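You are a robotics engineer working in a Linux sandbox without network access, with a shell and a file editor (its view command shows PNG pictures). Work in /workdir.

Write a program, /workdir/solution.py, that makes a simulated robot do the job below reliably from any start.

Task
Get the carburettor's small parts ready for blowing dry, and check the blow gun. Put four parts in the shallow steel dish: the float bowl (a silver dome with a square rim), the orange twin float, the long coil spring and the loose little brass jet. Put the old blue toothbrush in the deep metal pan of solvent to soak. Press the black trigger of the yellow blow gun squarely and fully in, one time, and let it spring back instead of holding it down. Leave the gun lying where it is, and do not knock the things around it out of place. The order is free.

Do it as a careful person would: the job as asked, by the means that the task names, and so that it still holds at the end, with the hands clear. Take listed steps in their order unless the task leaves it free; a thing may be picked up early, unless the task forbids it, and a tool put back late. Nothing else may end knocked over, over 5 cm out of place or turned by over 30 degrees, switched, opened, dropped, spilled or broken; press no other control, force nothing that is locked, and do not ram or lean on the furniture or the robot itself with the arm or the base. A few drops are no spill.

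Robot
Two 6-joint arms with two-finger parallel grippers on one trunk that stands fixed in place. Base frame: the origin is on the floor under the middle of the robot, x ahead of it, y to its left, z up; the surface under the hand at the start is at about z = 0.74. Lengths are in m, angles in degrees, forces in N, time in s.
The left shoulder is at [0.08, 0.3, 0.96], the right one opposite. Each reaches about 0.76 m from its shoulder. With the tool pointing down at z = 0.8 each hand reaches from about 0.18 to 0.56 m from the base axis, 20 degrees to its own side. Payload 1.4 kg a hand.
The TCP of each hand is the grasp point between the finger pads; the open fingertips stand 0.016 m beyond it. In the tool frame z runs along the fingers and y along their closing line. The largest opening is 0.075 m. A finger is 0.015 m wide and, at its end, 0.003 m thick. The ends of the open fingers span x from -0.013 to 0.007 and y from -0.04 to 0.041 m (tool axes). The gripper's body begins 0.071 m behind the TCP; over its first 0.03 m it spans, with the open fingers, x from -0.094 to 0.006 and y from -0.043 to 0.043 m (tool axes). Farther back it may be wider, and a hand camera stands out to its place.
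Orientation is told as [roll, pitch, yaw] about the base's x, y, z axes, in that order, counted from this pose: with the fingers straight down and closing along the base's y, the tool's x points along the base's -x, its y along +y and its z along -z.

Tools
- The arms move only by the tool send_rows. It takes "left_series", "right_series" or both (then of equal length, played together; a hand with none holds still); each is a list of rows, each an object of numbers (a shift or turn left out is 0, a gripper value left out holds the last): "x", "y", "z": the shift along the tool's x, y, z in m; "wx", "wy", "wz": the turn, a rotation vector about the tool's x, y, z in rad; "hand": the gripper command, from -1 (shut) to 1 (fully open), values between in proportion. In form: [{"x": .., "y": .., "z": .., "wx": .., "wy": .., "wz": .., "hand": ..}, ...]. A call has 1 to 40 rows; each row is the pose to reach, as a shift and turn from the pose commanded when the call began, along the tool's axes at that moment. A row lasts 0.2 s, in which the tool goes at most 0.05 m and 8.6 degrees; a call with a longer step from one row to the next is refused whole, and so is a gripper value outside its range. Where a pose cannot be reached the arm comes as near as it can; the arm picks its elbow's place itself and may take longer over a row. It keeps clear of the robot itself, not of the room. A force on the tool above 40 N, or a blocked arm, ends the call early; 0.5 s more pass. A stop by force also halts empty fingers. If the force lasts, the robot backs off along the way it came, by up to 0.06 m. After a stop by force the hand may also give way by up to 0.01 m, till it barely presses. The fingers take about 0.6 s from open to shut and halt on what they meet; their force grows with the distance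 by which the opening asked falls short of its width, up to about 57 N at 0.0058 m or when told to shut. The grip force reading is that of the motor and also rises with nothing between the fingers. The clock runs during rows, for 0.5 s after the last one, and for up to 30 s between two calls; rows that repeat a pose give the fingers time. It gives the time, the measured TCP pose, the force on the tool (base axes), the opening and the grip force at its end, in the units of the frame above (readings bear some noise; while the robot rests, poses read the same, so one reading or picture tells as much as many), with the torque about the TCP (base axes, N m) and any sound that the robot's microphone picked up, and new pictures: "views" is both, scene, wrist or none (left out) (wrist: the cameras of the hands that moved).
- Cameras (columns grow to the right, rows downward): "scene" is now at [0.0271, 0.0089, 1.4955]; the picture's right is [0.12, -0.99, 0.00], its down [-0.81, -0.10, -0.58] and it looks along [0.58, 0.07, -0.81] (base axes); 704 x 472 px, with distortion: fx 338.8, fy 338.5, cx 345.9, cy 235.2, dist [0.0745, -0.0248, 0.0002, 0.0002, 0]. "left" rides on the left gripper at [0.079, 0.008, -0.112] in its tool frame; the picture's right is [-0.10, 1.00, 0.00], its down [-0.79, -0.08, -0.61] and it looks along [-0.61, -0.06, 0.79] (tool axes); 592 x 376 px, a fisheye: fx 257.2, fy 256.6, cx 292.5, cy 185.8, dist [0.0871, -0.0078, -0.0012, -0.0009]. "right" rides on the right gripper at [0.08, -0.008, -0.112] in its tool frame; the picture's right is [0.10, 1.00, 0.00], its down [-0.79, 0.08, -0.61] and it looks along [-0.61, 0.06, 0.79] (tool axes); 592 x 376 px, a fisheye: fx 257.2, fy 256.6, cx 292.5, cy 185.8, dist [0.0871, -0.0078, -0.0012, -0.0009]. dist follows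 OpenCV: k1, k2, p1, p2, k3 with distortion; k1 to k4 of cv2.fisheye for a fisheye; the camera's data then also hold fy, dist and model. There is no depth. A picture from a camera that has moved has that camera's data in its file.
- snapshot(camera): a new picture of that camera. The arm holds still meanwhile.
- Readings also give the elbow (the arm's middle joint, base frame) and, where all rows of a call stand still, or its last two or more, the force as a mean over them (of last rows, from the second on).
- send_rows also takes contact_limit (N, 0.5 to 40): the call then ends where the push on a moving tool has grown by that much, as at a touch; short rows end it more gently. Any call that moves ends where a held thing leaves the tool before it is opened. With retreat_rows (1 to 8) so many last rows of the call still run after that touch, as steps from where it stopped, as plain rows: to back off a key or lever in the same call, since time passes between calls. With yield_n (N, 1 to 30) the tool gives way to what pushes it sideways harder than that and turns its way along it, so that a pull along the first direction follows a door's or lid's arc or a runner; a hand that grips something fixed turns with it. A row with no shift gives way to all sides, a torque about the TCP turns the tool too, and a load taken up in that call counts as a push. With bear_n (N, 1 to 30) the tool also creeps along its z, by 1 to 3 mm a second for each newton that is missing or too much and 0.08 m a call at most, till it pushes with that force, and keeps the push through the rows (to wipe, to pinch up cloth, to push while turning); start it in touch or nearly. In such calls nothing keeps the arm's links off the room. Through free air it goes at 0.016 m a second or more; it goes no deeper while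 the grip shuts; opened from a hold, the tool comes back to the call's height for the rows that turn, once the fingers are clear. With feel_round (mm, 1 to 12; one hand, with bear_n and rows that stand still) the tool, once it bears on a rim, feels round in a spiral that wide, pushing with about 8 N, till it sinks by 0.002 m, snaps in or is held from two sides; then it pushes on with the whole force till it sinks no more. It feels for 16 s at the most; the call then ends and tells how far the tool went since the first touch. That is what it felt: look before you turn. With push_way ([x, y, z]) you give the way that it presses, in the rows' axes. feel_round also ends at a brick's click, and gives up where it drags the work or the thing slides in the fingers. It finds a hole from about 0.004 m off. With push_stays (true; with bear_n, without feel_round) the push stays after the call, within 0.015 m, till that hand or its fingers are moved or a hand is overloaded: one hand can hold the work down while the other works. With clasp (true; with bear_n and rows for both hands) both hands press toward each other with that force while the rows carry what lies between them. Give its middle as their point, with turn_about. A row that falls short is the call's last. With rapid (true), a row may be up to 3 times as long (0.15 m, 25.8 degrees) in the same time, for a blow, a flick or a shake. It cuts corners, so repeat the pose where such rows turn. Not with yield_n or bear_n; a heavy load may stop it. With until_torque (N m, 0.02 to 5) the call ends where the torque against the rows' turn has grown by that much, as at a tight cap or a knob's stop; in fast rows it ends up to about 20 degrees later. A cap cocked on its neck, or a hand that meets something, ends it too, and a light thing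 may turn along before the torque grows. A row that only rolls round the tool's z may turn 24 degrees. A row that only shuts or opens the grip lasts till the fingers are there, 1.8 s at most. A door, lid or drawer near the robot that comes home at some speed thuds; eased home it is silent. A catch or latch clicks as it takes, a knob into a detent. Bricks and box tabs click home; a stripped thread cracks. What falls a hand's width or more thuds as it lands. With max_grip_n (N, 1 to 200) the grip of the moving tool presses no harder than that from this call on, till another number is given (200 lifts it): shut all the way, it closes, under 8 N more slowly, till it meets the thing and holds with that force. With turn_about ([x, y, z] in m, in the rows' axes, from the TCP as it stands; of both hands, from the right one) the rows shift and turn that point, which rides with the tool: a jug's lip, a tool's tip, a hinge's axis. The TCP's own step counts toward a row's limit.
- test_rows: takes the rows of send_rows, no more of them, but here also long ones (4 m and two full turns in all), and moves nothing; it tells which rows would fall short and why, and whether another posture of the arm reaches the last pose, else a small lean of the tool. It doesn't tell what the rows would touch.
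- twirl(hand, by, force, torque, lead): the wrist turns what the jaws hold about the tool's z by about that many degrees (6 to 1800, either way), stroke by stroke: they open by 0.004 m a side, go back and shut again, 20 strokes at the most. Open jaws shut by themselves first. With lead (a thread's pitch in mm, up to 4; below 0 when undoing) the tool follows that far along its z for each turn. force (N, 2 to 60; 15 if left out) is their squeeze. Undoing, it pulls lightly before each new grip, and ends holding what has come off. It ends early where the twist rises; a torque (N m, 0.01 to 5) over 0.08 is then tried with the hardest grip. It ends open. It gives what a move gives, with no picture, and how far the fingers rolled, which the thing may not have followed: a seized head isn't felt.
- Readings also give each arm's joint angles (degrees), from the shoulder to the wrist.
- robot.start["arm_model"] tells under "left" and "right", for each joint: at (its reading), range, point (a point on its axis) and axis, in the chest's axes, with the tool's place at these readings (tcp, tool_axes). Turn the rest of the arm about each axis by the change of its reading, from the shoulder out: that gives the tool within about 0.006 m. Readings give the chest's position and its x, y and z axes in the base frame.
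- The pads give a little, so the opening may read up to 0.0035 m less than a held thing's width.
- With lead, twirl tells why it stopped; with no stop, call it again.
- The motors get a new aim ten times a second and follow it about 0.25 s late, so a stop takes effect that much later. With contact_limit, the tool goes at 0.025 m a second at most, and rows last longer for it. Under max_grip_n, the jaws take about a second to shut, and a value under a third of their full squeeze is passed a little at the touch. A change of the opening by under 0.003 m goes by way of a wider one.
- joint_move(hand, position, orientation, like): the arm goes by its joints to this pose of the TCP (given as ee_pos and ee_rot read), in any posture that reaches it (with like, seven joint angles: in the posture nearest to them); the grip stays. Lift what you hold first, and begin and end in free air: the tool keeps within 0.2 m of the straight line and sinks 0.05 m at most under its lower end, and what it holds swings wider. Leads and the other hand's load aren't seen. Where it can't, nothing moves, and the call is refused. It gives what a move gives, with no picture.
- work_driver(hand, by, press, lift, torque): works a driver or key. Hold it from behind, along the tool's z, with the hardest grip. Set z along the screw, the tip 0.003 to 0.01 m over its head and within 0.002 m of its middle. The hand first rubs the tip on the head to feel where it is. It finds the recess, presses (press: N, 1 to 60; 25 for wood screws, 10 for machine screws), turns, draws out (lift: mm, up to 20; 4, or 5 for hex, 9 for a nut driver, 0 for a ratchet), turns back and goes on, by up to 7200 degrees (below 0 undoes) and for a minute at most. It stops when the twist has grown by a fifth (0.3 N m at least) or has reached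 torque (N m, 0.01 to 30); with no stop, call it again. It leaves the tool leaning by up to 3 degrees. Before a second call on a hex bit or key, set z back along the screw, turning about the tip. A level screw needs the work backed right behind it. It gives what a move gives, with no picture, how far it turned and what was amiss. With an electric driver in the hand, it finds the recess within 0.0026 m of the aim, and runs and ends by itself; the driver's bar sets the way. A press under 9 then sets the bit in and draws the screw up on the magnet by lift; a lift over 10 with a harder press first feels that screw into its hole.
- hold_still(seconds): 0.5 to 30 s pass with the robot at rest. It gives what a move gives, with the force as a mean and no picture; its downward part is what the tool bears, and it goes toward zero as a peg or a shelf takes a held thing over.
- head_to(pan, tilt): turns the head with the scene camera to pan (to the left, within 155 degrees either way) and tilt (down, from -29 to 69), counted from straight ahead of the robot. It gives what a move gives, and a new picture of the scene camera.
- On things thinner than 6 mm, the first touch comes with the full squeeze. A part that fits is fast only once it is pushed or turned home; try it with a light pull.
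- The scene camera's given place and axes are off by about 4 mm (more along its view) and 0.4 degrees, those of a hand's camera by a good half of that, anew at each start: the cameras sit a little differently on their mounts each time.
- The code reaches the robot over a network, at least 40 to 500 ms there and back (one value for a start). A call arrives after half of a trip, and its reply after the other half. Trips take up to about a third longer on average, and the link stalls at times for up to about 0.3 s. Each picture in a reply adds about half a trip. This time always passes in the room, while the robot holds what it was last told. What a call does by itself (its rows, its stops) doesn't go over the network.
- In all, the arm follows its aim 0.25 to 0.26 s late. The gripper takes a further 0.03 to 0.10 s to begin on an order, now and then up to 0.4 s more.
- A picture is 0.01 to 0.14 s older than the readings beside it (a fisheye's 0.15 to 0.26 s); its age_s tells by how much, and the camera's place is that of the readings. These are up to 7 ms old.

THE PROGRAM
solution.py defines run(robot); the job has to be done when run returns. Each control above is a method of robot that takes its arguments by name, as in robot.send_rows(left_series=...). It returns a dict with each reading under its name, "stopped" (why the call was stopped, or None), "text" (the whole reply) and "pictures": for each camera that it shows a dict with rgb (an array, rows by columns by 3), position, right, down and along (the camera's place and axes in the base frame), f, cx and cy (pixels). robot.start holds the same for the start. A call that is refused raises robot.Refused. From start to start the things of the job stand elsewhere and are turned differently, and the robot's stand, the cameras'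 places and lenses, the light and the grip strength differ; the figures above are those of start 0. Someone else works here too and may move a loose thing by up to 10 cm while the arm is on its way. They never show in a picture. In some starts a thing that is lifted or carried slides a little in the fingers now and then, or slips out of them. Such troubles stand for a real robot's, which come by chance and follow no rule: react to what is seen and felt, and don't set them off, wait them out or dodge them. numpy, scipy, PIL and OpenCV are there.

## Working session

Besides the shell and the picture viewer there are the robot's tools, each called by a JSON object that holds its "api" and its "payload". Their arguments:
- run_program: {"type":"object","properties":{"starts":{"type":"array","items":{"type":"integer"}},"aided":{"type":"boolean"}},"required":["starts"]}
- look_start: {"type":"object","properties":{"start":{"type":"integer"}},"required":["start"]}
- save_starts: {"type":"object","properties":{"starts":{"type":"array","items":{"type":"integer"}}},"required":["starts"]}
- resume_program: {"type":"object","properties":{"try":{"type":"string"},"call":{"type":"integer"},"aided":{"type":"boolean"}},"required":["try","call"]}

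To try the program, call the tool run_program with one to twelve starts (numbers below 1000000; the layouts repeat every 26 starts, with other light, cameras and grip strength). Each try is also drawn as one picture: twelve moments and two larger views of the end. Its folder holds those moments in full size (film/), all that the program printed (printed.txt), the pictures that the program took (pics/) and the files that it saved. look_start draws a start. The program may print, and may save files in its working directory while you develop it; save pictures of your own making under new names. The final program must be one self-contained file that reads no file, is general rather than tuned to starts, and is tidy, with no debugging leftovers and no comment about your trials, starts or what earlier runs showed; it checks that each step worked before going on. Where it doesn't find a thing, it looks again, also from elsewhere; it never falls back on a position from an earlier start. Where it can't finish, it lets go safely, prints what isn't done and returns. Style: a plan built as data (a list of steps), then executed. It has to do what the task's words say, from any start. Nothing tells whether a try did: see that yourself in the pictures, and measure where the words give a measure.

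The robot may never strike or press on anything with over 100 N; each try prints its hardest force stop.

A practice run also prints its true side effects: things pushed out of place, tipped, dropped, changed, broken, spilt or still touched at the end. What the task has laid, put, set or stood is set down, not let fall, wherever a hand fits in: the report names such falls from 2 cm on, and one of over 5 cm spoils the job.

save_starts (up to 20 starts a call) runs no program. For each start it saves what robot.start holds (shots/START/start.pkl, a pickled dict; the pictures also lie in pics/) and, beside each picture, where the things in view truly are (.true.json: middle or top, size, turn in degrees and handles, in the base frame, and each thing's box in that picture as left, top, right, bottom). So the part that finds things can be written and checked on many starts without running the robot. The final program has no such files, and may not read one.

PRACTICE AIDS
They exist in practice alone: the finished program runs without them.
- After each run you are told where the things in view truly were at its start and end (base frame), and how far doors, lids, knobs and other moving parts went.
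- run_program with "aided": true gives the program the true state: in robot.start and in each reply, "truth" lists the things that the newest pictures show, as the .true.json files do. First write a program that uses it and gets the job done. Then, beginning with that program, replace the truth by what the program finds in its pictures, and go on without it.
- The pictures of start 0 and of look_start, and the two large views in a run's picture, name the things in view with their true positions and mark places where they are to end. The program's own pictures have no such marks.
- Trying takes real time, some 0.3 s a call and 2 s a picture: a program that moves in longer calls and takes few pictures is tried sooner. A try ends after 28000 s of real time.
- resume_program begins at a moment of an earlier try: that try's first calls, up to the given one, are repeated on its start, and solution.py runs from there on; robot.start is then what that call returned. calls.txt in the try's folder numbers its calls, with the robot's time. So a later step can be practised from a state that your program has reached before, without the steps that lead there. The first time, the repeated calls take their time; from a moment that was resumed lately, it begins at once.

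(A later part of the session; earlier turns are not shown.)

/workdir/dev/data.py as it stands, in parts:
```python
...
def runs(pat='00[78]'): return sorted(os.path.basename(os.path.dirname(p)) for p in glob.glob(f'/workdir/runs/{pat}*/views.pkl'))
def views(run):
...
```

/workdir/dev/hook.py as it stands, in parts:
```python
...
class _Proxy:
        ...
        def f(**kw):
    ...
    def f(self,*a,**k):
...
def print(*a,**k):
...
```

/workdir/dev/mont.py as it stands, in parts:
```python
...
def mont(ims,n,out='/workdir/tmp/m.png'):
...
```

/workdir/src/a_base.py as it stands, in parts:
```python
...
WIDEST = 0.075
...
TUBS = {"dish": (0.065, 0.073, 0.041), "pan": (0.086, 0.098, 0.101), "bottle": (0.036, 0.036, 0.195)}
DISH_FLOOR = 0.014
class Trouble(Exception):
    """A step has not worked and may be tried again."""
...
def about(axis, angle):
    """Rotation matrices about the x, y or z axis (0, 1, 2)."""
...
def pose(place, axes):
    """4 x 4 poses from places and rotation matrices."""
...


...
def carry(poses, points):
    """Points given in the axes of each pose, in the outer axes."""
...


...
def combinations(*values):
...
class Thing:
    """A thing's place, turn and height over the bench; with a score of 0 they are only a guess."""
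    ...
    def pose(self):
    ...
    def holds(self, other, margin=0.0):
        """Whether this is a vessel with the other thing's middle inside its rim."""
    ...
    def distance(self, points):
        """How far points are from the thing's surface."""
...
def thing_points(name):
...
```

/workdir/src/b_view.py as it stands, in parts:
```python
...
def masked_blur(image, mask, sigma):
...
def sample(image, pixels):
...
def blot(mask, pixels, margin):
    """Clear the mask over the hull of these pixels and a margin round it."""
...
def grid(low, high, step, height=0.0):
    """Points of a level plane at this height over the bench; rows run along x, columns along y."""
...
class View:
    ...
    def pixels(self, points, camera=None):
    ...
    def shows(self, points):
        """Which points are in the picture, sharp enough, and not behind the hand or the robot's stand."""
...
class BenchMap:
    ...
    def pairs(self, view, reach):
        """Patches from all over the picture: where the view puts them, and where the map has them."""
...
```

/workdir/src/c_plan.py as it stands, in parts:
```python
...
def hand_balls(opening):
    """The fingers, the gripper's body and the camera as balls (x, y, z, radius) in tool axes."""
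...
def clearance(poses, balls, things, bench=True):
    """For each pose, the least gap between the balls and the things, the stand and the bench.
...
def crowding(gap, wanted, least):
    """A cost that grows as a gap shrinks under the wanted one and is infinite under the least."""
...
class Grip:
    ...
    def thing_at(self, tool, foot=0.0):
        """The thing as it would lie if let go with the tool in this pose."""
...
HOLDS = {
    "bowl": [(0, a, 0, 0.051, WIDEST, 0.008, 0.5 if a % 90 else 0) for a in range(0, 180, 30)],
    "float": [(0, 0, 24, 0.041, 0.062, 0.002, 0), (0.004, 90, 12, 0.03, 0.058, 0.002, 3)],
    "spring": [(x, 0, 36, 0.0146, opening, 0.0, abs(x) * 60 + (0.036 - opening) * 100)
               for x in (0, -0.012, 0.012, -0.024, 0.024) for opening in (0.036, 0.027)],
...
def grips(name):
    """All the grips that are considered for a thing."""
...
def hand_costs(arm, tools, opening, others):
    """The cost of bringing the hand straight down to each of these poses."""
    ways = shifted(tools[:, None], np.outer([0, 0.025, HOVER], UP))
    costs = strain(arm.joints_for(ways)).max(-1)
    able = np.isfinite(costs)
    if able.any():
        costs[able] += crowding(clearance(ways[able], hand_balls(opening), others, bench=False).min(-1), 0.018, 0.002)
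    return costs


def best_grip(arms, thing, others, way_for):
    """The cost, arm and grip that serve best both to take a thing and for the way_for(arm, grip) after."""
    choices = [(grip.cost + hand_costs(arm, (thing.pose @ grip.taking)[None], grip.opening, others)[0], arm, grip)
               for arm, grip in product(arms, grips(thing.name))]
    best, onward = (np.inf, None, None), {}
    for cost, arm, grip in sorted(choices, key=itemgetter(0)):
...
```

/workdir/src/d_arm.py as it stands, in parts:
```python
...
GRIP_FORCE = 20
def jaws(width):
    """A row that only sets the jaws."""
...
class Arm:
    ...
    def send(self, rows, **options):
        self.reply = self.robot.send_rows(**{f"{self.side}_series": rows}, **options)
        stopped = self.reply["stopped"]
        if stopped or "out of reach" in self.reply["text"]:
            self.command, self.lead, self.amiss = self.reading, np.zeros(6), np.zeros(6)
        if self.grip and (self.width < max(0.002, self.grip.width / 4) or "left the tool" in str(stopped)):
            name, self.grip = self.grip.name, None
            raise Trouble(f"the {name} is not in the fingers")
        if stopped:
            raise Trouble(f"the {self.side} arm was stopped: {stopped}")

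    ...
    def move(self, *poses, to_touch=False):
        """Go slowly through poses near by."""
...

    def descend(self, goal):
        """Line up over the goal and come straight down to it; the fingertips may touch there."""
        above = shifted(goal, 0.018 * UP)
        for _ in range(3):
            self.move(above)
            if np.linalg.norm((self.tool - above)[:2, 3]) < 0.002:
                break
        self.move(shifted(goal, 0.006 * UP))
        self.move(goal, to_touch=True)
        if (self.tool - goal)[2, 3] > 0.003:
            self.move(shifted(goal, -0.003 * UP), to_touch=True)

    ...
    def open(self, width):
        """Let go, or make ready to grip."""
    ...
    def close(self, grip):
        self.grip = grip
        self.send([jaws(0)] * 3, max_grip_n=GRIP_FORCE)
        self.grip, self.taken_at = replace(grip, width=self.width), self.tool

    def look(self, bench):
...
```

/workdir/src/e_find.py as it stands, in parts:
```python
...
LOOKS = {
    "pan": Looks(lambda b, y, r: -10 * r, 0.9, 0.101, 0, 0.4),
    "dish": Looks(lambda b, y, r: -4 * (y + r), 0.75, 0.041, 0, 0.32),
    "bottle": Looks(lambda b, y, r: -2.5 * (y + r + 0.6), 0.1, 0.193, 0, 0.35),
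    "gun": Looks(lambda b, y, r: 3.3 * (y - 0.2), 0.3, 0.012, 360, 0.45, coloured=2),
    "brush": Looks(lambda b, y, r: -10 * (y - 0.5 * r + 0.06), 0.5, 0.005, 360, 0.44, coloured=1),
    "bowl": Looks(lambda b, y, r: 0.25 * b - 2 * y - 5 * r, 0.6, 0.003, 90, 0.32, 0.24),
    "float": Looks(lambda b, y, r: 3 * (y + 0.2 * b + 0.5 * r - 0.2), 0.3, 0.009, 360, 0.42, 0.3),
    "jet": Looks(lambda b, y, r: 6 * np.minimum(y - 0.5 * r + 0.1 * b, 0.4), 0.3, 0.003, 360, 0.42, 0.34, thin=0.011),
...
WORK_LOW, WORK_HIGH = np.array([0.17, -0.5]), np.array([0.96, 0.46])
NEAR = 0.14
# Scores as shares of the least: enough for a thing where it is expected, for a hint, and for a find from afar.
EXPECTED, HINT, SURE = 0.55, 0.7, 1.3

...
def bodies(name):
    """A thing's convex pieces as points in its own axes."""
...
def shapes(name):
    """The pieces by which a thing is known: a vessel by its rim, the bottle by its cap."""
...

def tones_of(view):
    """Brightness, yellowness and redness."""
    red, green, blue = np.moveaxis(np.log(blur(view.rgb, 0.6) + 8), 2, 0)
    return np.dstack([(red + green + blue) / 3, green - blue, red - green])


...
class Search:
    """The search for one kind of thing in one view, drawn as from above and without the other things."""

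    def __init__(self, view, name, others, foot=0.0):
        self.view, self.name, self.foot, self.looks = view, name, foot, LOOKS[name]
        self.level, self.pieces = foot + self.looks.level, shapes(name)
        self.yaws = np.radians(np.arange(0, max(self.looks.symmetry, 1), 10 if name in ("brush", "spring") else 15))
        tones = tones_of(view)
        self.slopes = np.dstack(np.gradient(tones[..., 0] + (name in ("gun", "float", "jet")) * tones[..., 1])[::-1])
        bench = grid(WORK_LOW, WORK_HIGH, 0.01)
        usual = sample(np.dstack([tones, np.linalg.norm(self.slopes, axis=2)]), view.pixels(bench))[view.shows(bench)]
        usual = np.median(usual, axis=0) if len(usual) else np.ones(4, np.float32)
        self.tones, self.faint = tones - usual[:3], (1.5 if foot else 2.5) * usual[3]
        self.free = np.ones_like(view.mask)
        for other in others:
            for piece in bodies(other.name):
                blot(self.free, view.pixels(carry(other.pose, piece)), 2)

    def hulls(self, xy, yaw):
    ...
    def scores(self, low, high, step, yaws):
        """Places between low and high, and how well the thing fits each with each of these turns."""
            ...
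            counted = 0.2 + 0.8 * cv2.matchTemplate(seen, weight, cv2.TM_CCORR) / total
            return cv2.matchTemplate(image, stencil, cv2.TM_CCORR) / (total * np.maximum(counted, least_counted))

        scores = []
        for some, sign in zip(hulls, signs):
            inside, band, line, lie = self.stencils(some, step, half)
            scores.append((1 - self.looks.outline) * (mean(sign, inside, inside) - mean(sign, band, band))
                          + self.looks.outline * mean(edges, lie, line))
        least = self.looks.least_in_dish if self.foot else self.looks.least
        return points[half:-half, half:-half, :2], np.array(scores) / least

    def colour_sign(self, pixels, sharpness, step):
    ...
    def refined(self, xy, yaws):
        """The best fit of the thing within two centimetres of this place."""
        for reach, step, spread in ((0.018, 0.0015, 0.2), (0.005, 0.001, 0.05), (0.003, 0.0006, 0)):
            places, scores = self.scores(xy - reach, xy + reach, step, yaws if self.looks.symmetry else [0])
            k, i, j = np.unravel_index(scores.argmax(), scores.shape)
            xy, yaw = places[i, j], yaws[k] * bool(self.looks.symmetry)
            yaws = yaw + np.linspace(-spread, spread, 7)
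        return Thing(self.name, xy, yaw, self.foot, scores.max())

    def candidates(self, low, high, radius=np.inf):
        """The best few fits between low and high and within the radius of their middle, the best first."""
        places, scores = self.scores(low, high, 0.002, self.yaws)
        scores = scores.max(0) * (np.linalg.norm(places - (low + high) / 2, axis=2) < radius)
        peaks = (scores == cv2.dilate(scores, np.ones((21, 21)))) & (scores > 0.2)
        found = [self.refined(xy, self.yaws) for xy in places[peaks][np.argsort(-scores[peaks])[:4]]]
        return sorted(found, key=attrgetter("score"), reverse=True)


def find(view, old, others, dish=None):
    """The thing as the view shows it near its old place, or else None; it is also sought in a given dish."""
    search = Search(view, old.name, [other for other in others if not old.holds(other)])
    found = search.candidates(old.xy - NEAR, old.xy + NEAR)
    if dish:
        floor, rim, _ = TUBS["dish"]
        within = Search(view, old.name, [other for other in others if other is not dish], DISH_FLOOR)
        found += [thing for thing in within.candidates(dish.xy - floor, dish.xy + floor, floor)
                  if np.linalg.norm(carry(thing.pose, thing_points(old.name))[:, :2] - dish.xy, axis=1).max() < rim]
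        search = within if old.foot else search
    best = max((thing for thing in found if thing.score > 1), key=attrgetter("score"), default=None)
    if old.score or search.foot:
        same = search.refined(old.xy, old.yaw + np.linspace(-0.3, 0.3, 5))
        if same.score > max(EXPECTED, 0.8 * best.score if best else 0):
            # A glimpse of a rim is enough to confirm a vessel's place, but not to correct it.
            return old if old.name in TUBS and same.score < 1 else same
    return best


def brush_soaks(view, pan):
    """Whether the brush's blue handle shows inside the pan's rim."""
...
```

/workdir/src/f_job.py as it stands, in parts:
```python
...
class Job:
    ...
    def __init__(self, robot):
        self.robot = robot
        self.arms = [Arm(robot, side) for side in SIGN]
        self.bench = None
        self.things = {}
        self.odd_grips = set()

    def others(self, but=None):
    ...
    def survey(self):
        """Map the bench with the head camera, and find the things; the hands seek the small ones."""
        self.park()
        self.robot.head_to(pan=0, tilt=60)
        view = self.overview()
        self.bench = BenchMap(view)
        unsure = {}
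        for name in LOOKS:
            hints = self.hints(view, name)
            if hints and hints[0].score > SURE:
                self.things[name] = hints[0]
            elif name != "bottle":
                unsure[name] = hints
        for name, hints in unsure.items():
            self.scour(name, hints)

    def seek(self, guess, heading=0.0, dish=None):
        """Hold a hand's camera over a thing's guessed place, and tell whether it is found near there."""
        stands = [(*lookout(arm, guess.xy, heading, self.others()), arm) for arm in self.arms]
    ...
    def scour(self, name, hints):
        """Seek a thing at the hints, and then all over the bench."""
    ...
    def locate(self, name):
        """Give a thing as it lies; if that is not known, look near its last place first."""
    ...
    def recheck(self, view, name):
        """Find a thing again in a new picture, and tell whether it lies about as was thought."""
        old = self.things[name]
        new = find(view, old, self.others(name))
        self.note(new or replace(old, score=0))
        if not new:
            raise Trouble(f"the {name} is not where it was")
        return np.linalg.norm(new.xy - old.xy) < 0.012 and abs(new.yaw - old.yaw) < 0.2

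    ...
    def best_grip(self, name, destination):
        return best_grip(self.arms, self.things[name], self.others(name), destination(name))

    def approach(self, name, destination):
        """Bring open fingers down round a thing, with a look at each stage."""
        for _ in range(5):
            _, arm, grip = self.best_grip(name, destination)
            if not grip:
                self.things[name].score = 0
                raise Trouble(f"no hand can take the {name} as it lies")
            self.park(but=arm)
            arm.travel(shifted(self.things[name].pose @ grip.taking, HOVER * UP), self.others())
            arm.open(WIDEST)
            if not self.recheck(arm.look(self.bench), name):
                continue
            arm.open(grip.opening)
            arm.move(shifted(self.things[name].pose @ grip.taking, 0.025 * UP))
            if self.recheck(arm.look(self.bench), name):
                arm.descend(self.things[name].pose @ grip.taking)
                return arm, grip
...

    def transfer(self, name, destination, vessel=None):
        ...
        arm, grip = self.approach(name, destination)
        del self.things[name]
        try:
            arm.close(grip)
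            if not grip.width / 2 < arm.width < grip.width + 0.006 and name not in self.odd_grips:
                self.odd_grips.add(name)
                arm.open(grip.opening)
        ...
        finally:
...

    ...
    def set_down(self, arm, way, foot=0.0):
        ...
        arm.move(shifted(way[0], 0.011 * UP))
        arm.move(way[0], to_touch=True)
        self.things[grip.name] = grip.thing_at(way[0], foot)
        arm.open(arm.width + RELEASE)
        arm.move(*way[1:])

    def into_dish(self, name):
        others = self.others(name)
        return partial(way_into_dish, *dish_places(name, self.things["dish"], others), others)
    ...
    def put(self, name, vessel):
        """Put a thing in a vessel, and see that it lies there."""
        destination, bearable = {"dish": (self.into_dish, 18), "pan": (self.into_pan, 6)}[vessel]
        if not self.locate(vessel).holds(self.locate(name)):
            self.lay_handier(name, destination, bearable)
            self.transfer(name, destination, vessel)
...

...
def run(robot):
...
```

```bash
cd /workdir; ls runs/013_start119; cat dev/cases.py dev/f4.py dev/truth.py; head -c 600 runs/013_start119/printed.txt
```

```text
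calls.txt
film
film.png
log.pkl
pics
printed.txt
solution.py
trace.txt
views.pkl
from data import *
from e_find import *
import pickle
def cases(run,name):
    """Hand views in which the thing was sought on the bench, with its true place in the map's frame."""
    V=views(run); out=[]
    if V[-1].truth:
        for v in V:
            if v.fisheye and v.tag==name and ('approach' in v.where or 'locate' in v.where): out.append((v,v.T[name],[o for k,o in v.T.items() if k!=name],'approach' in v.where))
    else:
        W=truth(int(run.split('start')[1])); F=[(v,*f) for v in V for f in getattr(v,'finds',[])]
        O={o['name']:o['xy'] for o in [f for f in F if f[1]['name']=='gun'][0][2]}
        ks=[k for k in ('bowl','jet','float','brush') if k in O]; w=np.array([1/(.03+np.linalg.norm(W[k].xy-W[name].xy))**2 for k in ks])
        off=w@np.array([O[k]-W[k].xy for k in ks])/w.sum(); T=Thing(name,W[name].xy+off,W[name].yaw)
        for v,old,oth,d,r in F:
            if old['name']==name and not d:
                if r and np.linalg.norm(r['xy']-T.xy)>.04: T=Thing(name,r['xy'],r['yaw'])
                out.append((v,T,[Thing(**o) for o in oth],'approach' in v.where))
    return out
def visible(v,T): return v.shows(carry(T.pose,thing_points(T.name))[None]).mean()
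if __name__=='__main__':
    for n in sys.argv[2:]:
        C=[c for r in runs(sys.argv[1]) for c in cases(r,n)]
        for c in C: c[0].rgb=c[0].rgb.astype(np.uint8)
        pickle.dump(C,open(f'/workdir/tmp/cases_{n}.pkl','wb')); print(n,len(C))
from cases import *
from c3 import over
from multiprocessing import Pool
cv2.setNumThreads(1)
n=sys.argv[1]; C=pickle.load(open(f'/workdir/tmp/cases_{n}.pkl','rb'))
for c in C: c[0].rgb=c[0].rgb.astype(np.float32)
def one(k):
    v,T,oth,close=C[k]; S=Search(v,n,oth); t=S.refined(T.xy,T.yaw+np.linspace(-.3,.3,5))
    e=(t.xy-T.xy)@about(2,T.yaw)[:2,:2]*1000
    mid=T.xy if close else v.eye[:2]
    f=Search(v,n,oth+[T]).candidates(mid-NEAR,mid+NEAR)[:1]
    return k,visible(v,T),close,t,e,f[0].score if f else 0
R=Pool(2).map(one,range(len(C)))
for close in (False,True):
    A=[r for r in R if r[2]==close]; G=[r for r in A if r[1]>.75 and (close or np.linalg.norm(C[r[0]][0].eye[:2]-r[3].xy)<.2)]
    P=lambda x,q,d=2:np.round(np.percentile(x,q),d)
    print('close' if close else 'far',len(G),'score',P([r[3].score for r in G],[0,5,20,50]),'along',P([abs(r[4][0]) for r in G],[50,90,100],1),'across',P([abs(r[4][1]) for r in G],[50,90,100],1),'false',P([r[5] for r in A],[50,90,100]))
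G=sorted([r for r in R if r[1]>.75],key=lambda r:r[3].score)[:8]+sorted([r for r in R if r[1]>.75],key=lambda r:-abs(r[4][0]))[:8]
def pic(r):
    v,T=C[r[0]][:2]; t=r[3]; P=v.pixels(carry(T.pose,np.vstack(shapes(n)))); c=(P.min(0)+P.max(0))/2; k=80/(np.ptp(P,axis=0).max()*.75)
    im=cv2.warpAffine(v.rgb,np.array([[k,0,80-k*c[0]],[0,k,80-k*c[1]]]),(160,160),flags=cv2.INTER_CUBIC).clip(0,255).astype(np.uint8)[...,::-1].copy()
    for p in shapes(n):
        for q in cv2.convexHull(np.int32((v.pixels(carry(t.pose,p))-c)*k+80))[:,0]: cv2.circle(im,tuple(q.tolist()),1,(0,255,0),-1)
    cv2.putText(im,f'{v.run[9:]}/{v.k} {t.score:.2f} {r[4][0]:.0f}',(2,12),0,.4,(255,255,255)); return im
mont([pic(r) for r in G],8)
import json,sys
sys.path.insert(0,'/workdir/src')
from a_base import *
NAMES={'float bowl':'bowl','twin float':'float','slide spring':'spring','main jet':'jet','old toothbrush':'brush','steel parts dish':'dish','wash pan':'pan','blow gun':'gun'}
def from_truth(ts):
    W={}
    for t in ts:
        n=NAMES.get(t['name'])
        if not n: continue
        xy=np.array(t['centre'][:2]); yaw=np.radians(t['yaw'])
        if n=='float': yaw+=np.pi; xy=xy-0.0037*np.array([np.cos(yaw),np.sin(yaw)])
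        if n=='jet': yaw+=np.pi/2
        if n=='gun':
            yaw+=np.radians(91); xy=xy+about(2,yaw)[:2,:2]@[0.012,0.060]; yaw-=np.radians(16)
        W[n]=Thing(n,xy,yaw)
    return W
def truth(s):
    return from_truth([t for c in ('scene','left','right') for t in json.load(open(f'/workdir/shots/{s%26}/pics/000_{c}.true.json'))['things']])
All done.
```

```bash
cd /workdir/dev; export OMP_NUM_THREADS=1 OPENBLAS_NUM_THREADS=1; python3 - <<'E'
from data import *
from e_find import *
V=views('013_start128'); v=V[23]
print(v.rgb[135,270:356:3].astype(int).T)
S=Search(v,'float',[]); print(np.round(S.tones[135,270:356:3].T,1))
print(V[28].rgb[20:130:8,470].astype(int).T)
E
python3 cases.py '0[01][0-9]' float jet bowl gun brush spring 2>&1 | tail
```

```text
[[162 174 182 233 255 255 255 254 255 255 241 112  91  94  96  97  92 146
  255 254 255 254 255 254 255 255 203 107 115]
 [105 115 121 204 255 255 254 255 255 243 171  56  48  52  53  53  48  98
  240 255 255 254 255 254 255 254 151  68  78]
 [ 61  68  74 159 225 229 223 216 205 159  74  14  25  28  28  28  23  43
  160 206 232 239 245 227 212 181  78  41  52]]
[[ 0.1  0.2  0.2  0.7  0.9  0.9  0.9  0.9  0.9  0.8  0.4 -0.5 -0.6 -0.5
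  -0.5 -0.5 -0.6 -0.   0.8  0.9  0.9  0.9  0.9  0.9  0.9  0.8  0.3 -0.3
  -0.2]
 [ 0.2  0.2  0.2 -0.  -0.1 -0.1 -0.1 -0.1 -0.   0.2  0.5  0.7  0.3  0.3
   0.3  0.3  0.3  0.4  0.1 -0.  -0.2 -0.2 -0.2 -0.1 -0.1  0.1  0.3  0.2
   0.1]
 [ 0.2  0.2  0.2 -0.1 -0.2 -0.2 -0.2 -0.2 -0.2 -0.2  0.1  0.4  0.3  0.3
   0.3  0.3  0.3  0.1 -0.2 -0.2 -0.2 -0.2 -0.2 -0.2 -0.2 -0.2  0.   0.2
   0.1]]
[[189 191 187 174 165 155 150 148 151 161 104 102 106 108]
 [181 182 178 164 155 144 139 138 142 153  94  90  93  94]
 [168 169 163 152 142 130 125 125 127 141  82  77  79  78]]
float 97
jet 125
bowl 95
gun 78
brush 109
spring 116
```

```bash
cd /workdir/dev; export OMP_NUM_THREADS=1 OPENBLAS_NUM_THREADS=1; for n in float jet gun bowl; do echo $n; python3 f4.py $n; done; python3 - <<'E'
p='/workdir/src/e_find.py'; s=open(p).read()
s=s.replace('''    """Brightness, yellowness and redness."""
''','''    """Brightness, yellowness and redness; burnt-out pixels take the hue of their surroundings."""
''').replace('''    return np.dstack([(red + green + blue) / 3, green - blue, red - green])
''','''    hues, burnt = np.dstack([green - blue, red - green]), view.rgb[..., :2].sum(2) > 480
    hues[burnt] = masked_blur(hues, ~burnt, 3)[burnt]
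    return np.dstack([(red + green + blue) / 3, hues])
''')
open(p,'w').write(s)
E
for n in gun bowl jet float; do echo $n; python3 f4.py $n; done
```

```text
float
far 15 score [1.   1.1  1.56 1.8 ] along [0.  1.5 2.7] across [0.  0.8 6.7] false [0.23 0.36 0.66]
close 77 score [0.57 0.92 1.62 1.8 ] along [1.5 3.3 6.1] across [ 0.9  3.3 15.5] false [0.2  0.41 0.62]
jet
far 37 score [1.54 1.61 1.72 1.87] along [0.  1.3 3.6] across [0.  1.3 2.5] false [0.53 0.59 1.35]
close 76 score [1.28 1.38 1.55 1.64] along [0.6 1.7 4.5] across [0.5 1.5 4.5] false [0.5  0.56 0.9 ]
gun
far 6 score [1.67 1.68 1.69 1.71] along [1.6 2.9 3.9] across [1.1 1.5 1.6] false [0. 0. 0.]
close 72 score [1.6  1.62 1.65 1.68] along [0.7 1.6 3.2] across [1.  2.  2.8] false [0. 0. 0.]
bowl
far 6 score [1.9  1.91 1.93 2.01] along [1.2 4.5 7.1] across [0.7 1.5 1.7] false [0.54 0.77 0.91]
close 86 score [0.88 1.15 1.35 1.52] along [0.7 1.9 7.1] across [0.6 1.5 3. ] false [0.44 0.51 0.7 ]
gun
far 6 score [1.67 1.67 1.69 1.71] along [1.6 3.  3.9] across [1.1 1.5 1.6] false [0. 0. 0.]
close 72 score [1.6  1.62 1.65 1.68] along [0.7 1.6 3.2] across [1.  2.  2.8] false [0. 0. 0.]
bowl
far 6 score [1.9  1.9  1.93 2.01] along [1.2 4.5 7.1] across [0.7 1.5 1.7] false [0.54 0.77 0.91]
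close 86 score [0.87 1.15 1.35 1.52] along [0.6 1.9 7.1] across [0.6 1.5 3. ] false [0.44 0.51 0.7 ]
jet
far 37 score [1.54 1.66 1.76 1.87] along [0.  1.3 3.6] across [0.  1.3 2.5] false [0.53 0.59 1.35]
close 76 score [1.34 1.39 1.55 1.64] along [0.6 1.7 4.5] across [0.5 1.5 4.5] false [0.5  0.56 0.9 ]
float
far 15 score [1.41 1.44 1.67 1.8 ] along [0.  1.5 2.7] across [0.  0.8 6.7] false [0.23 0.36 0.66]
close 77 score [1.1  1.37 1.65 1.81] along [1.5 3.3 6.1] across [0.6 2.2 7.4] false [0.2  0.41 0.62]
```

View /workdir/tmp/m.png

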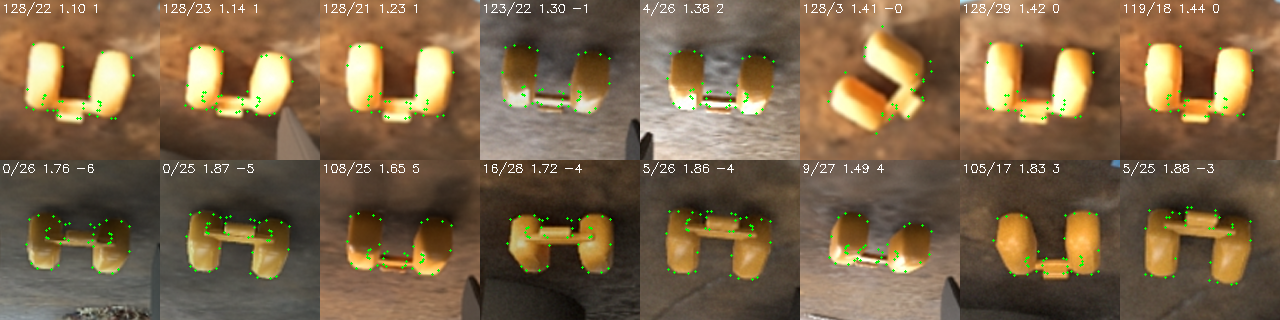

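```bash
cd /workdir/dev; export OMP_NUM_THREADS=1 OPENBLAS_NUM_THREADS=1; sed -i 's/3 \* (y + 0.2 \* b + 0.5 \* r - 0.2)/3 * (y + 0.3 * b + 0.5 * r - 0.2)/' ../src/e_find.py; python3 f4.py float; cat > f6.py <<'E'
from data import *
from e_find import *
from multiprocessing import Pool
cv2.setNumThreads(1)
def one(run):
    out=[]
    for v in views(run):
        for old,oth,d,r in getattr(v,'finds',[]):
            if d and old['foot']:
                o=Thing(**old); S=Search(v,o.name,[Thing(**x) for x in oth if x['name']!='dish'],DISH_FLOOR)
                wide=S.refined(o.xy,o.yaw+np.linspace(-.3,.3,5))
                ys=o.yaw+np.linspace(-.15,.15,7); P,sc=S.scores(o.xy-.008,o.xy+.008,.001,ys); k,i,j=np.unravel_index(sc.argmax(),sc.shape)
                near=Thing(o.name,P[i,j],ys[k],o.foot,sc.max())
                c=v.pixels(o.pose[None,:3,3])[0]; im=cv2.warpAffine(v.rgb,np.array([[1.2,0,100-1.2*c[0]],[0,1.2,100-1.2*c[1]]]),(200,200)).clip(0,255).astype(np.uint8)[...,::-1].copy()
                for t,col in ((o,(255,0,0)),(wide,(0,0,255)),(near,(0,255,0))):
                    cv2.polylines(im,[cv2.convexHull(np.int32((v.pixels(carry(t.pose,shapes(o.name)[0]))-c)*1.2+100))],True,col)
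                cv2.putText(im,f'{run[9:]}/{v.k} {near.score:.2f} {wide.score:.2f}',(2,12),0,.45,(0,255,255))
                out.append((o,near,wide,im))
    return out
R=sum(Pool(2).map(one,runs('009')+runs('01[0-9]')),[])
for n in ('bowl','float','spring','jet'):
    A=[r for r in R if r[0].name==n]; P=lambda x,q:np.round(np.percentile(x,q),2)
    print(n,len(A),'near',P([r[1].score for r in A],[0,10,50]),'wide',P([r[2].score for r in A],[0,10,50]),'d',P([np.linalg.norm(r[2].xy-r[0].xy)*1000 for r in A],[50,80,90,100]))
mont([r[3] for r in sorted(R,key=lambda r:r[1].score)[:7]+sorted(R,key=lambda r:-np.linalg.norm(r[2].xy-r[0].xy))[:14]],7)
E
python3 f6.py
```

```text
far 15 score [1.52 1.55 1.72 1.81] along [0.  1.6 3. ] across [0.  1.4 6.4] false [0.27 0.4  0.67]
close 77 score [1.32 1.42 1.7  1.82] along [1.5 3.7 6.1] across [0.6 2.3 7.4] false [0.23 0.44 0.6 ]
bowl 24 near [1.03 1.28 1.5 ] wide [1.15 1.34 1.58] d [ 2.67  5.74  7.06 20.81]
float 24 near [1.26 1.62 2.04] wide [1.61 1.74 2.09] d [3.78 5.62 7.32 9.51]
spring 24 near [0.38 0.71 1.08] wide [0.65 0.74 1.21] d [ 5.88 16.86 21.04 32.32]
jet 23 near [0.39 0.81 1.16] wide [0.67 0.87 1.54] d [ 3.63  5.04  7.23 22.09]
```

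View /workdir/tmp/m.png

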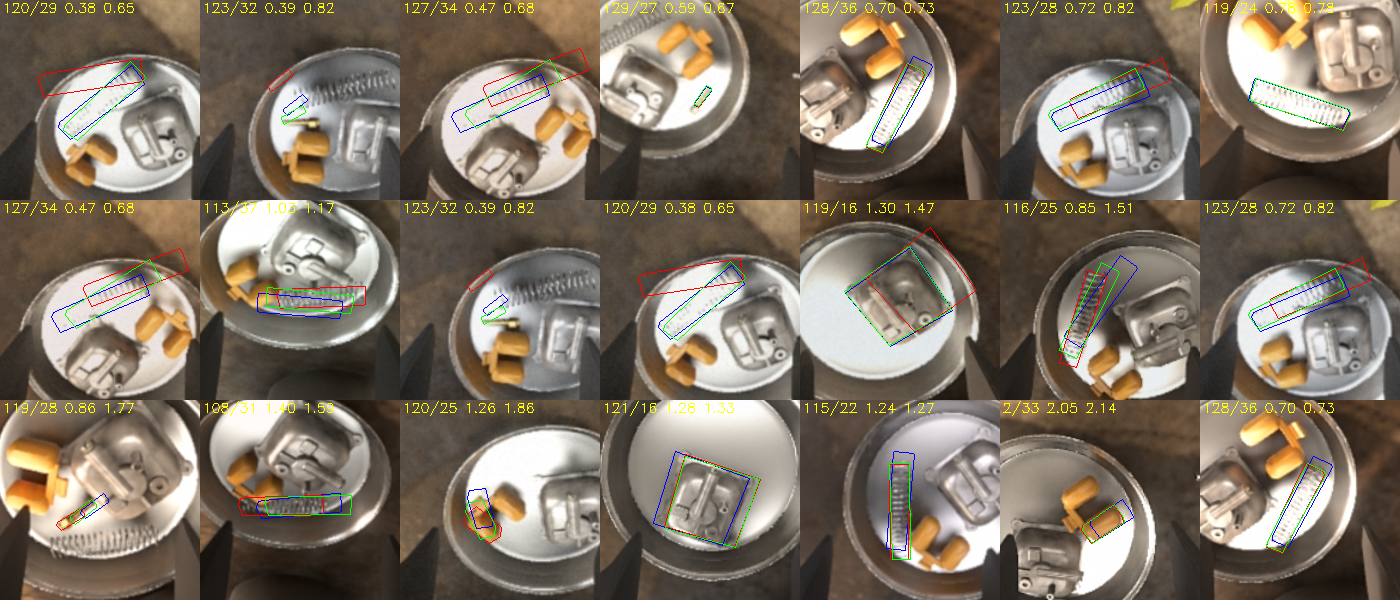

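```bash
cd /workdir/dev; export OMP_NUM_THREADS=1 OPENBLAS_NUM_THREADS=1; cat > l1.py <<'E'
from data import *
from e_find import *
ims=[]
for run in (runs('009')+runs('01[0-9]'))[int(sys.argv[1])::3]:
    V=views(run); v=V[2]; F=[f for w in V for f in getattr(w,'finds',[]) if f[0]['name']=='gun'][0]
    things=[Thing(**o) for o in [F[0]]+F[1]]
    D=[t for t in things if t.name=='dish'][0]
    for t in things:
        for piece in bodies(t.name): blot(v.mask,v.pixels(carry(t.pose,piece)),2)
    P=grid(D.xy+[-.22,-.25],D.xy+[.2,.17],0.002)
    logs=sample(np.log(v.rgb+8),v.pixels(P)); seen=v.shows(P)
    d=masked_blur(logs,seen,1)-masked_blur(logs,seen,8)
    sign=np.maximum(d.max(2),np.ptp(d,axis=2))*seen
    im=sample(v.rgb,v.pixels(P)).astype(np.uint8)[...,::-1]; m=im.copy(); m[~seen]//=3
    for th,c in ((.25,(255,0,0)),(.32,(0,255,0)),(.4,(0,0,255))): m[sign>th]=c
    im=np.ascontiguousarray(np.hstack([im[::-1,::-1],m[::-1,::-1]])); cv2.putText(im,run[9:],(2,12),0,.45,(0,255,255)); ims.append(im)
mont(ims,3)
E
python3 l1.py 2
```

```text
(no output)
```

View /workdir/tmp/m.png

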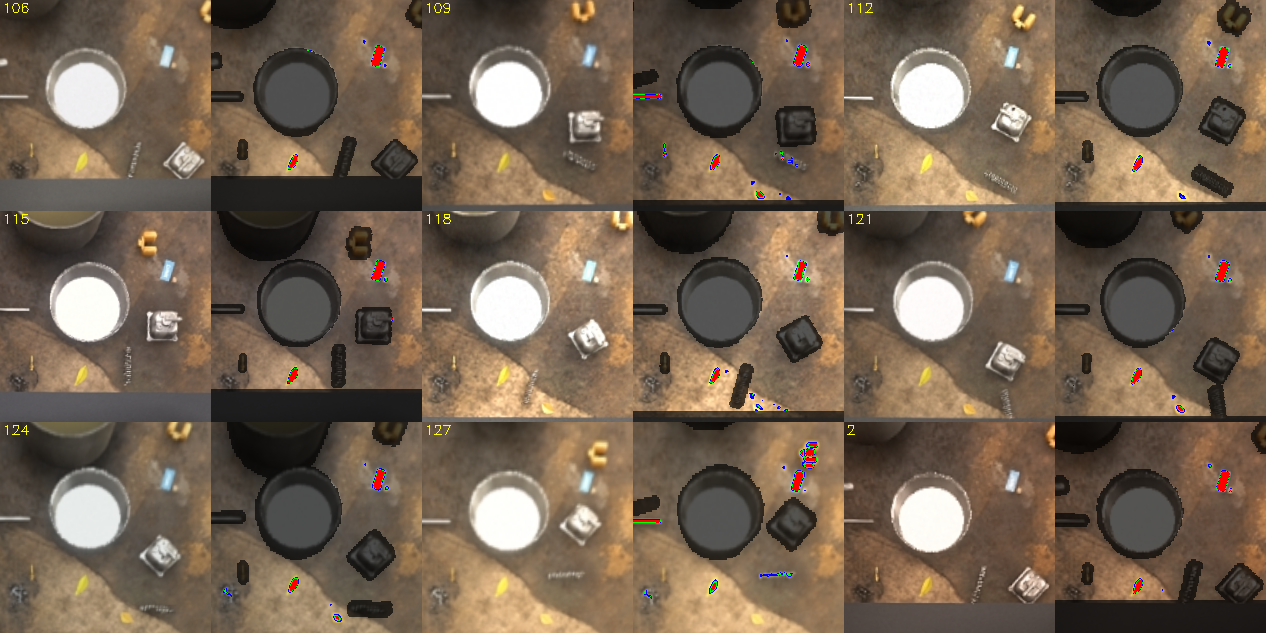

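```bash
cd /workdir; cat > dev/ed.py <<'E'
def edit(name,*pairs):
    import glob
    p=glob.glob(f'/workdir/src/{name}_*.py')[0]; s=open(p).read()
    for a,b in zip(pairs[::2],pairs[1::2]):
        assert s.count(a)==1,(s.count(a),a)
        s=s.replace(a,b)
    open(p,'w').write(s)
E
cd dev; python3 - <<'E'
from ed import edit
edit('e',
'''def tones_of(view):''','''def without(view, things):
    """A mask of the pixels that show none of these things."""
    mask = np.ones_like(view.mask)
    for thing in things:
        for piece in bodies(thing.name):
            blot(mask, view.pixels(carry(thing.pose, piece)), 2)
    return mask


def tones_of(view):''',
'''    """The search for one kind of thing in one view, drawn as from above and without the other things."""

    def __init__(self, view, name, others, foot=0.0):
        self.view, self.name, self.foot, self.looks = view, name, foot, LOOKS[name]
        self.level, self.pieces = foot + self.looks.level, shapes(name)
''','''    """The search for one kind of thing on the bench or in the dish, in a view drawn as from above."""

    def __init__(self, view, name, others, dish=None):
        self.view, self.name, self.dish, self.looks = view, name, dish, LOOKS[name]
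        self.foot = DISH_FLOOR if dish else 0.0
        self.level, self.pieces = self.foot + self.looks.level, shapes(name)
''',
'''(1.5 if foot else 2.5) * usual[3]
        self.free = np.ones_like(view.mask)
        for other in others:
            for piece in bodies(other.name):
                blot(self.free, view.pixels(carry(other.pose, piece)), 2)
''','''(FAINT if dish else 2.5) * usual[3]
        self.free = without(view, [other for other in others if other is not dish])
''',
'''        least = self.looks.least_in_dish if self.foot else self.looks.least
        return points[half:-half, half:-half, :2], np.array(scores) / least
''','''        places = points[half:-half, half:-half, :2]
        if self.dish:
            return places, np.array(scores) * self.on_dish_floor(places, yaws) / self.looks.least_in_dish
        return places, np.array(scores) / self.looks.least

    def on_dish_floor(self, places, yaws):
        """With which turns the thing has room inside the dish's wall at these places."""
        corners = cv2.convexHull(np.float32(thing_points(self.name)[:, :2]))[:, 0]
        corners = corners @ about(2, yaws)[:, :2, :2].transpose(0, 2, 1)
        reaches = np.linalg.norm(corners[:, :, None, None] + places - self.dish.xy, axis=-1)
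        return reaches.max(1) < TUBS["dish"][1]
''',
'''            k, i, j = np.unravel_index(scores.argmax(), scores.shape)
''','''            likely = scores - (np.linalg.norm(places - xy, axis=2) / 0.04) ** 2
            k, i, j = np.unravel_index(likely.argmax(), scores.shape)
''',
'''self.foot, scores.max())''','''self.foot, scores[k, i, j])''',
'''    def candidates(self, low, high, radius=np.inf):
        """The best few fits between low and high and within the radius of their middle, the best first."""
''','''    def candidates(self, low, high):
        """The best few fits between low and high, the best first."""
''',
'''scores.max(0) * (np.linalg.norm(places - (low + high) / 2, axis=2) < radius)''','''scores.max(0)''',
'''        floor, rim, _ = TUBS["dish"]
        within = Search(view, old.name, [other for other in others if other is not dish], DISH_FLOOR)
        found += [thing for thing in within.candidates(dish.xy - floor, dish.xy + floor, floor)
                  if np.linalg.norm(carry(thing.pose, thing_points(old.name))[:, :2] - dish.xy, axis=1).max() < rim]
''','''        within = Search(view, old.name, others, dish)
        found += within.candidates(dish.xy - TUBS["dish"][0], dish.xy + TUBS["dish"][0])
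''',
'''    return best


def brush_soaks''','''    return best or (old if old.score and old.foot else None)


def litter_spots(view, things):
    """Points of the bench that stand out as bright or coloured and belong to none of these things."""
    points = grid(WORK_LOW, WORK_HIGH, 0.002)
    pixels = view.pixels(points)
    seen = view.shows(points) & (sample(cv2.erode(without(view, things), None), pixels) > 0.99)
    logs = sample(np.log(view.rgb + 8), pixels)
    marks = masked_blur(logs, seen, 1) - masked_blur(logs, seen, 8)
    return points[seen & (np.maximum(marks.max(2), np.ptp(marks, axis=2)) > 0.3)]


def brush_soaks''',
'''NEAR = 0.14
''','''NEAR = 0.14
import os; FAINT=float(os.environ.get('FAINT',1.5))
''')
edit('c',
'''    "bowl": [(0, a, 0, 0.051, WIDEST, 0.008, 0.5 if a % 90 else 0) for a in range(0, 180, 30)],
    "float": [(0, 0, 24, 0.041, 0.062, 0.002, 0), (0.004, 90, 12, 0.03, 0.058, 0.002, 3)],
''','''    "bowl": [(0, a, 12, 0.052, WIDEST, 0.008, 0) for a in (0, 90)]
            + [(0, a, 0, 0.064, WIDEST, 0.008, 6) for a in (45, 135)],
    "float": [(0, 0, 24, 0.041, 0.062, 0.003, 0), (0, 0, 0, 0.041, 0.053, 0.004, 2),
              (0.004, 90, 12, 0.03, 0.058, 0.002, 3)],
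''',
'''        costs[able] += crowding(clearance(ways[able], hand_balls(opening), others, bench=False).min(-1), 0.018, 0.002)
    return costs


def best_grip(arms, thing, others, way_for):
    """The cost, arm and grip that serve best both to take a thing and for the way_for(arm, grip) after."""
    choices = [(grip.cost + hand_costs(arm, (thing.pose @ grip.taking)[None], grip.opening, others)[0], arm, grip)
               for arm, grip in product(arms, grips(thing.name))]
''','''        gap = clearance(ways[able], hand_balls(opening), others, bench=False).min(-1)
        costs[able] += 1.5 * crowding(gap, 0.018, -0.003) + 3 * crowding(gap, 0.003, -0.003)
    return costs


def taking_cost(arm, grip, thing, others, litter):
    """The cost of taking a thing with this grip; the fingertips are not to sweep over litter."""
    tool = thing.pose @ grip.taking
    swept = carry(tool, np.column_stack(combinations([-0.006, 0.006], np.linspace(-0.53, 0.53, 9) * grip.opening, 0.016)))
    to_litter = np.linalg.norm(swept[:, None] - litter, axis=2).min(initial=1)
    return grip.cost + hand_costs(arm, tool[None], grip.opening, others)[0] + 3 * crowding(to_litter, 0.013, -0.001)


def best_grip(arms, thing, others, litter, way_for):
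    """The cost, arm and grip that serve best both to take a thing and for the way_for(arm, grip) after."""
    litter = litter[thing.distance(litter) < 0.05]
    choices = [(taking_cost(arm, grip, thing, others, litter), arm, grip)
               for arm, grip in product(arms, grips(thing.name))]
''')
edit('d',
'''        if stopped or "out of reach" in self.reply["text"]:''','''        if stopped or ("x" in rows[-1] and "out of reach" in self.reply["text"]):''',
'''    def descend(self, goal):''','''    def height_over(self, goal):
        return (self.tool - goal)[2, 3]

    def descend(self, goal):''',
'''        if (self.tool - goal)[2, 3] > 0.003:
''','''        if self.height_over(goal) > 0.01:
            self.move(above)
            raise Trouble("the fingers have come down on something")
        if self.height_over(goal) > 0.003:
''',
'''        self.grip = grip
        self.send([jaws(0)] * 3, max_grip_n=GRIP_FORCE)
        self.grip, self.taken_at = replace(grip, width=self.width), self.tool
''','''        self.grip, self.taken_at = grip, self.tool
        self.send([jaws(0)] * 3, max_grip_n=GRIP_FORCE)
        self.grip = replace(grip, width=self.width)
''')
edit('f',
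'''        self.bench = None
        self.things = {}
        self.odd_grips = set()
''','''        self.bench = self.litter = None
        self.things = {}
        self.oddly_gripped, self.set_down_gently = set(), set()
''',
'''            self.scour(name, hints)

''','''            self.scour(name, hints)
        self.litter = litter_spots(view, self.others())

''',
'''        new = find(view, old, self.others(name))''','''        new = find(view, old, self.others(name), self.things["dish"] if old.foot else None)''',
'''self.others(name), destination(name))''','''self.others(name), self.litter, destination(name))''',
'''                arm.descend(self''','''                self.things[name].score = 0
                arm.descend(self''',
'''        del self.things[name]
''','''        del self.things[name]
        self.set_down_gently.discard(name)
''',
'''name not in self.odd_grips:
                self.odd_grips.add''','''name not in self.oddly_gripped:
                self.oddly_gripped.add''',
'''        arm.move(way[0], to_touch=True)
        self.things[grip.name] = grip.thing_at(way[0], foot)
''','''        self.things[grip.name] = grip.thing_at(way[0], foot)
        self.set_down_gently.add(grip.name)
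        if arm.height_over(way[0]) < 0.024:
            with suppress(Trouble):
                arm.move(way[0], to_touch=True)
''',
'''        """Put a thing in a vessel, and see that it lies there."""''','''        """Put a thing in a vessel, and see that it lies there. A part that fell into the dish is set down anew."""''',
'''        if not self.locate(vessel).holds(self.locate(name)):
            self.lay_handier''','''        inside = self.locate(vessel).holds(self.locate(name))
        if not inside or (vessel == "dish" and name not in self.set_down_gently):
            self.lay_handier''')
E
export OMP_NUM_THREADS=1 OPENBLAS_NUM_THREADS=1
cat > f6.py <<'E'
from data import *
from e_find import *
from multiprocessing import Pool
cv2.setNumThreads(1)
def one(run):
    out=[]; false=[]; order=['bowl','float','spring','jet']
    for v in views(run):
        for old,oth,d,r in getattr(v,'finds',[]):
            if d and old['foot']:
                O=[Thing(**x) for x in oth]; D=[t for t in O if t.name=='dish'][0]
                o=Thing(**old); S=Search(v,o.name,O,D)
                wide=S.refined(o.xy,o.yaw+np.linspace(-.3,.3,5)); best=(S.candidates(D.xy-.065,D.xy+.065)+[o])[0]
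                for n in order[order.index(o.name)+1:]:
                    false+=[(n,t.score,run,v.k) for t in Search(v,n,O+[wide],D).candidates(D.xy-.065,D.xy+.065)[:1]]
                c=v.pixels(o.pose[None,:3,3])[0]; im=cv2.warpAffine(v.rgb,np.array([[1.2,0,100-1.2*c[0]],[0,1.2,100-1.2*c[1]]]),(200,200)).clip(0,255).astype(np.uint8)[...,::-1].copy()
                for t,col in ((o,(255,0,0)),(best,(0,0,255)),(wide,(0,255,0))):
                    cv2.polylines(im,[cv2.convexHull(np.int32((v.pixels(carry(t.pose,shapes(o.name)[0]))-c)*1.2+100))],True,col)
                cv2.putText(im,f'{run[9:]}/{v.k} {wide.score:.2f} {best.score:.2f}',(2,12),0,.45,(0,255,255))
                out.append((o,best,wide,im))
    return out,false
Q=Pool(2).map(one,runs('009')+runs('01[0-9]')); R=sum((q[0] for q in Q),[]); F=sum((q[1] for q in Q),[])
for n in ('bowl','float','spring','jet'):
    A=[r for r in R if r[0].name==n]; P=lambda x,q:np.round(np.percentile(x,q),2)
    print(n,len(A),'same',P([r[2].score for r in A],[0,10,50]),'d',P([np.linalg.norm(r[2].xy-r[0].xy)*1000 for r in A],[50,90,100]),'best d',P([np.linalg.norm(r[1].xy-r[0].xy)*1000 for r in A],[50,90,100]),'false',P([f[1] for f in F if f[0]==n]+[0],[50,90,100]))
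mont([r[3] for r in sorted(R,key=lambda r:r[2].score)[:7]+sorted(R,key=lambda r:-np.linalg.norm(r[2].xy-r[0].xy))[:7]],7)
E
for f in 1.5 0.4 0.8; do echo $f; FAINT=$f python3 f6.py; done
```

```text
1.5
bowl 24 same [1.15 1.32 1.58] d [2.36 5.85 7.21] best d [2.47 6.11 7.07] false [0. 0. 0.]
float 24 same [1.61 1.74 2.09] d [3.78 7.23 9.51] best d [3.74 7.15 9.7 ] false [0.11 0.19 0.22]
spring 24 same [0.39 0.72 1.21] d [ 4.73 13.91 22.06] best d [ 8.08 83.21 84.34] false [0.7  0.89 1.04]
jet 23 same [0.52 0.88 1.53] d [ 3.63  7.23 18.67] best d [ 3.12 10.07 49.49] false [0.64 0.89 1.27]
0.4
bowl 24 same [1.13 1.27 1.52] d [ 2.64  8.64 11.54] best d [ 2.81  9.79 11.97] false [0. 0. 0.]
float 24 same [1.7  1.81 2.19] d [3.87 7.23 9.51] best d [3.84 7.21 9.7 ] false [0.28 0.33 0.36]
spring 24 same [0.64 0.87 1.16] d [ 4.64  9.67 16.08] best d [15.89 79.74 82.84] false [0.89 1.11 1.46]
jet 23 same [0.63 0.99 1.64] d [ 3.74  7.   18.67] best d [ 3.43  8.81 18.54] false [0.68 0.97 1.31]
0.8
bowl 24 same [1.07 1.32 1.54] d [2.36 6.47 8.54] best d [2.9  8.22 9.03] false [0. 0. 0.]
float 24 same [1.67 1.78 2.15] d [3.87 7.23 9.51] best d [3.84 7.1  9.7 ] false [0.24 0.28 0.32]
spring 24 same [0.62 0.8  1.21] d [ 4.58  7.19 16.07] best d [ 6.86 39.68 84.52] false [0.8 1.  1.3]
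jet 23 same [0.57 0.96 1.61] d [ 3.74  7.23 18.67] best d [ 3.43 10.05 49.06] false [0.65 0.96 1.3 ]
```

```bash
cd /workdir/dev; export OMP_NUM_THREADS=1 OPENBLAS_NUM_THREADS=1
cat > f6.py <<'E'
from data import *
from e_find import *
from multiprocessing import Pool
import pickle
cv2.setNumThreads(1)
if len(sys.argv)>1:
    C=[(v,f) for run in runs('009')+runs('0[1-9][0-9]') for v in views(run) for f in getattr(v,'finds',[]) if f[2] and f[0]['foot']]
    for v,f in C: v.rgb=v.rgb.astype(np.uint8)
    pickle.dump(C,open('/workdir/tmp/indish.pkl','wb'))
C=pickle.load(open('/workdir/tmp/indish.pkl','rb'))
def pic(v,o,ts,text):
    c=v.pixels(o.pose[None,:3,3])[0]; im=cv2.warpAffine(v.rgb,np.array([[1.4,0,100-1.4*c[0]],[0,1.4,100-1.4*c[1]]]),(200,200)).clip(0,255).astype(np.uint8)[...,::-1].copy()
    for t,col in ts: cv2.polylines(im,[cv2.convexHull(np.int32((v.pixels(carry(t.pose,np.vstack(shapes(o.name))))-c)*1.4+100))],True,col)
    cv2.putText(im,f'{v.run[9:]}/{v.k} '+text,(2,12),0,.45,(0,255,255)); return im
def one(k):
    v,(old,oth,d,r)=C[k]; v.rgb=v.rgb.astype(np.float32); false=[]; order=['bowl','float','spring','jet']
    O=[Thing(**x) for x in oth]; D=[t for t in O if t.name=='dish'][0]
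    o=Thing(**old); S=Search(v,o.name,O,D)
    wide=S.refined(o.xy,o.yaw+np.linspace(-.3,.3,5)); best=(S.candidates(D.xy-.065,D.xy+.065)+[o])[0]
    for n in order[order.index(o.name)+1:]:
        false+=[(n,t.score,pic(v,t,[(t,(0,0,255))],f'false {t.score:.2f}')) for t in Search(v,n,O+[wide],D).candidates(D.xy-.065,D.xy+.065)[:1]]
    return (o,best,wide,pic(v,o,((best,(0,0,255)),(wide,(0,255,0))),f'{wide.score:.2f} {best.score:.2f}')),false
Q=Pool(2).map(one,range(len(C))); R=[q[0] for q in Q]; F=sum((q[1] for q in Q),[]); ims=[]
for n in ('bowl','float','spring','jet'):
    A=[r for r in R if r[0].name==n]; P=lambda x,q:np.round(np.percentile(x,q),2)
    print(n,len(A),'same',P([r[2].score for r in A],[0,10,50]),'d',P([np.linalg.norm(r[2].xy-r[0].xy)*1000 for r in A],[50,90,100]),'best d',P([np.linalg.norm(r[1].xy-r[0].xy)*1000 for r in A],[50,90,100]),'false',P([f[1] for f in F if f[0]==n]+[0],[50,90,100]))
    if n in('spring','jet'): ims+=[r[3] for r in sorted(A,key=lambda r:r[2].score)[:7]]+[f[2] for f in sorted(F,key=lambda f:-f[1]) if f[0]==n][:7]
mont(ims,7)
E
FAINT=0.8 python3 f6.py new
```

```text
bowl 24 same [1.07 1.32 1.54] d [2.36 6.47 8.54] best d [2.9  8.22 9.03] false [0. 0. 0.]
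float 24 same [1.67 1.78 2.15] d [3.87 7.23 9.51] best d [3.84 7.1  9.7 ] false [0.24 0.28 0.32]
spring 24 same [0.62 0.8  1.21] d [ 4.58  7.19 16.07] best d [ 6.86 39.68 84.52] false [0.8 1.  1.3]
jet 23 same [0.57 0.96 1.61] d [ 3.74  7.23 18.67] best d [ 3.43 10.05 49.06] false [0.65 0.96 1.3 ]
```

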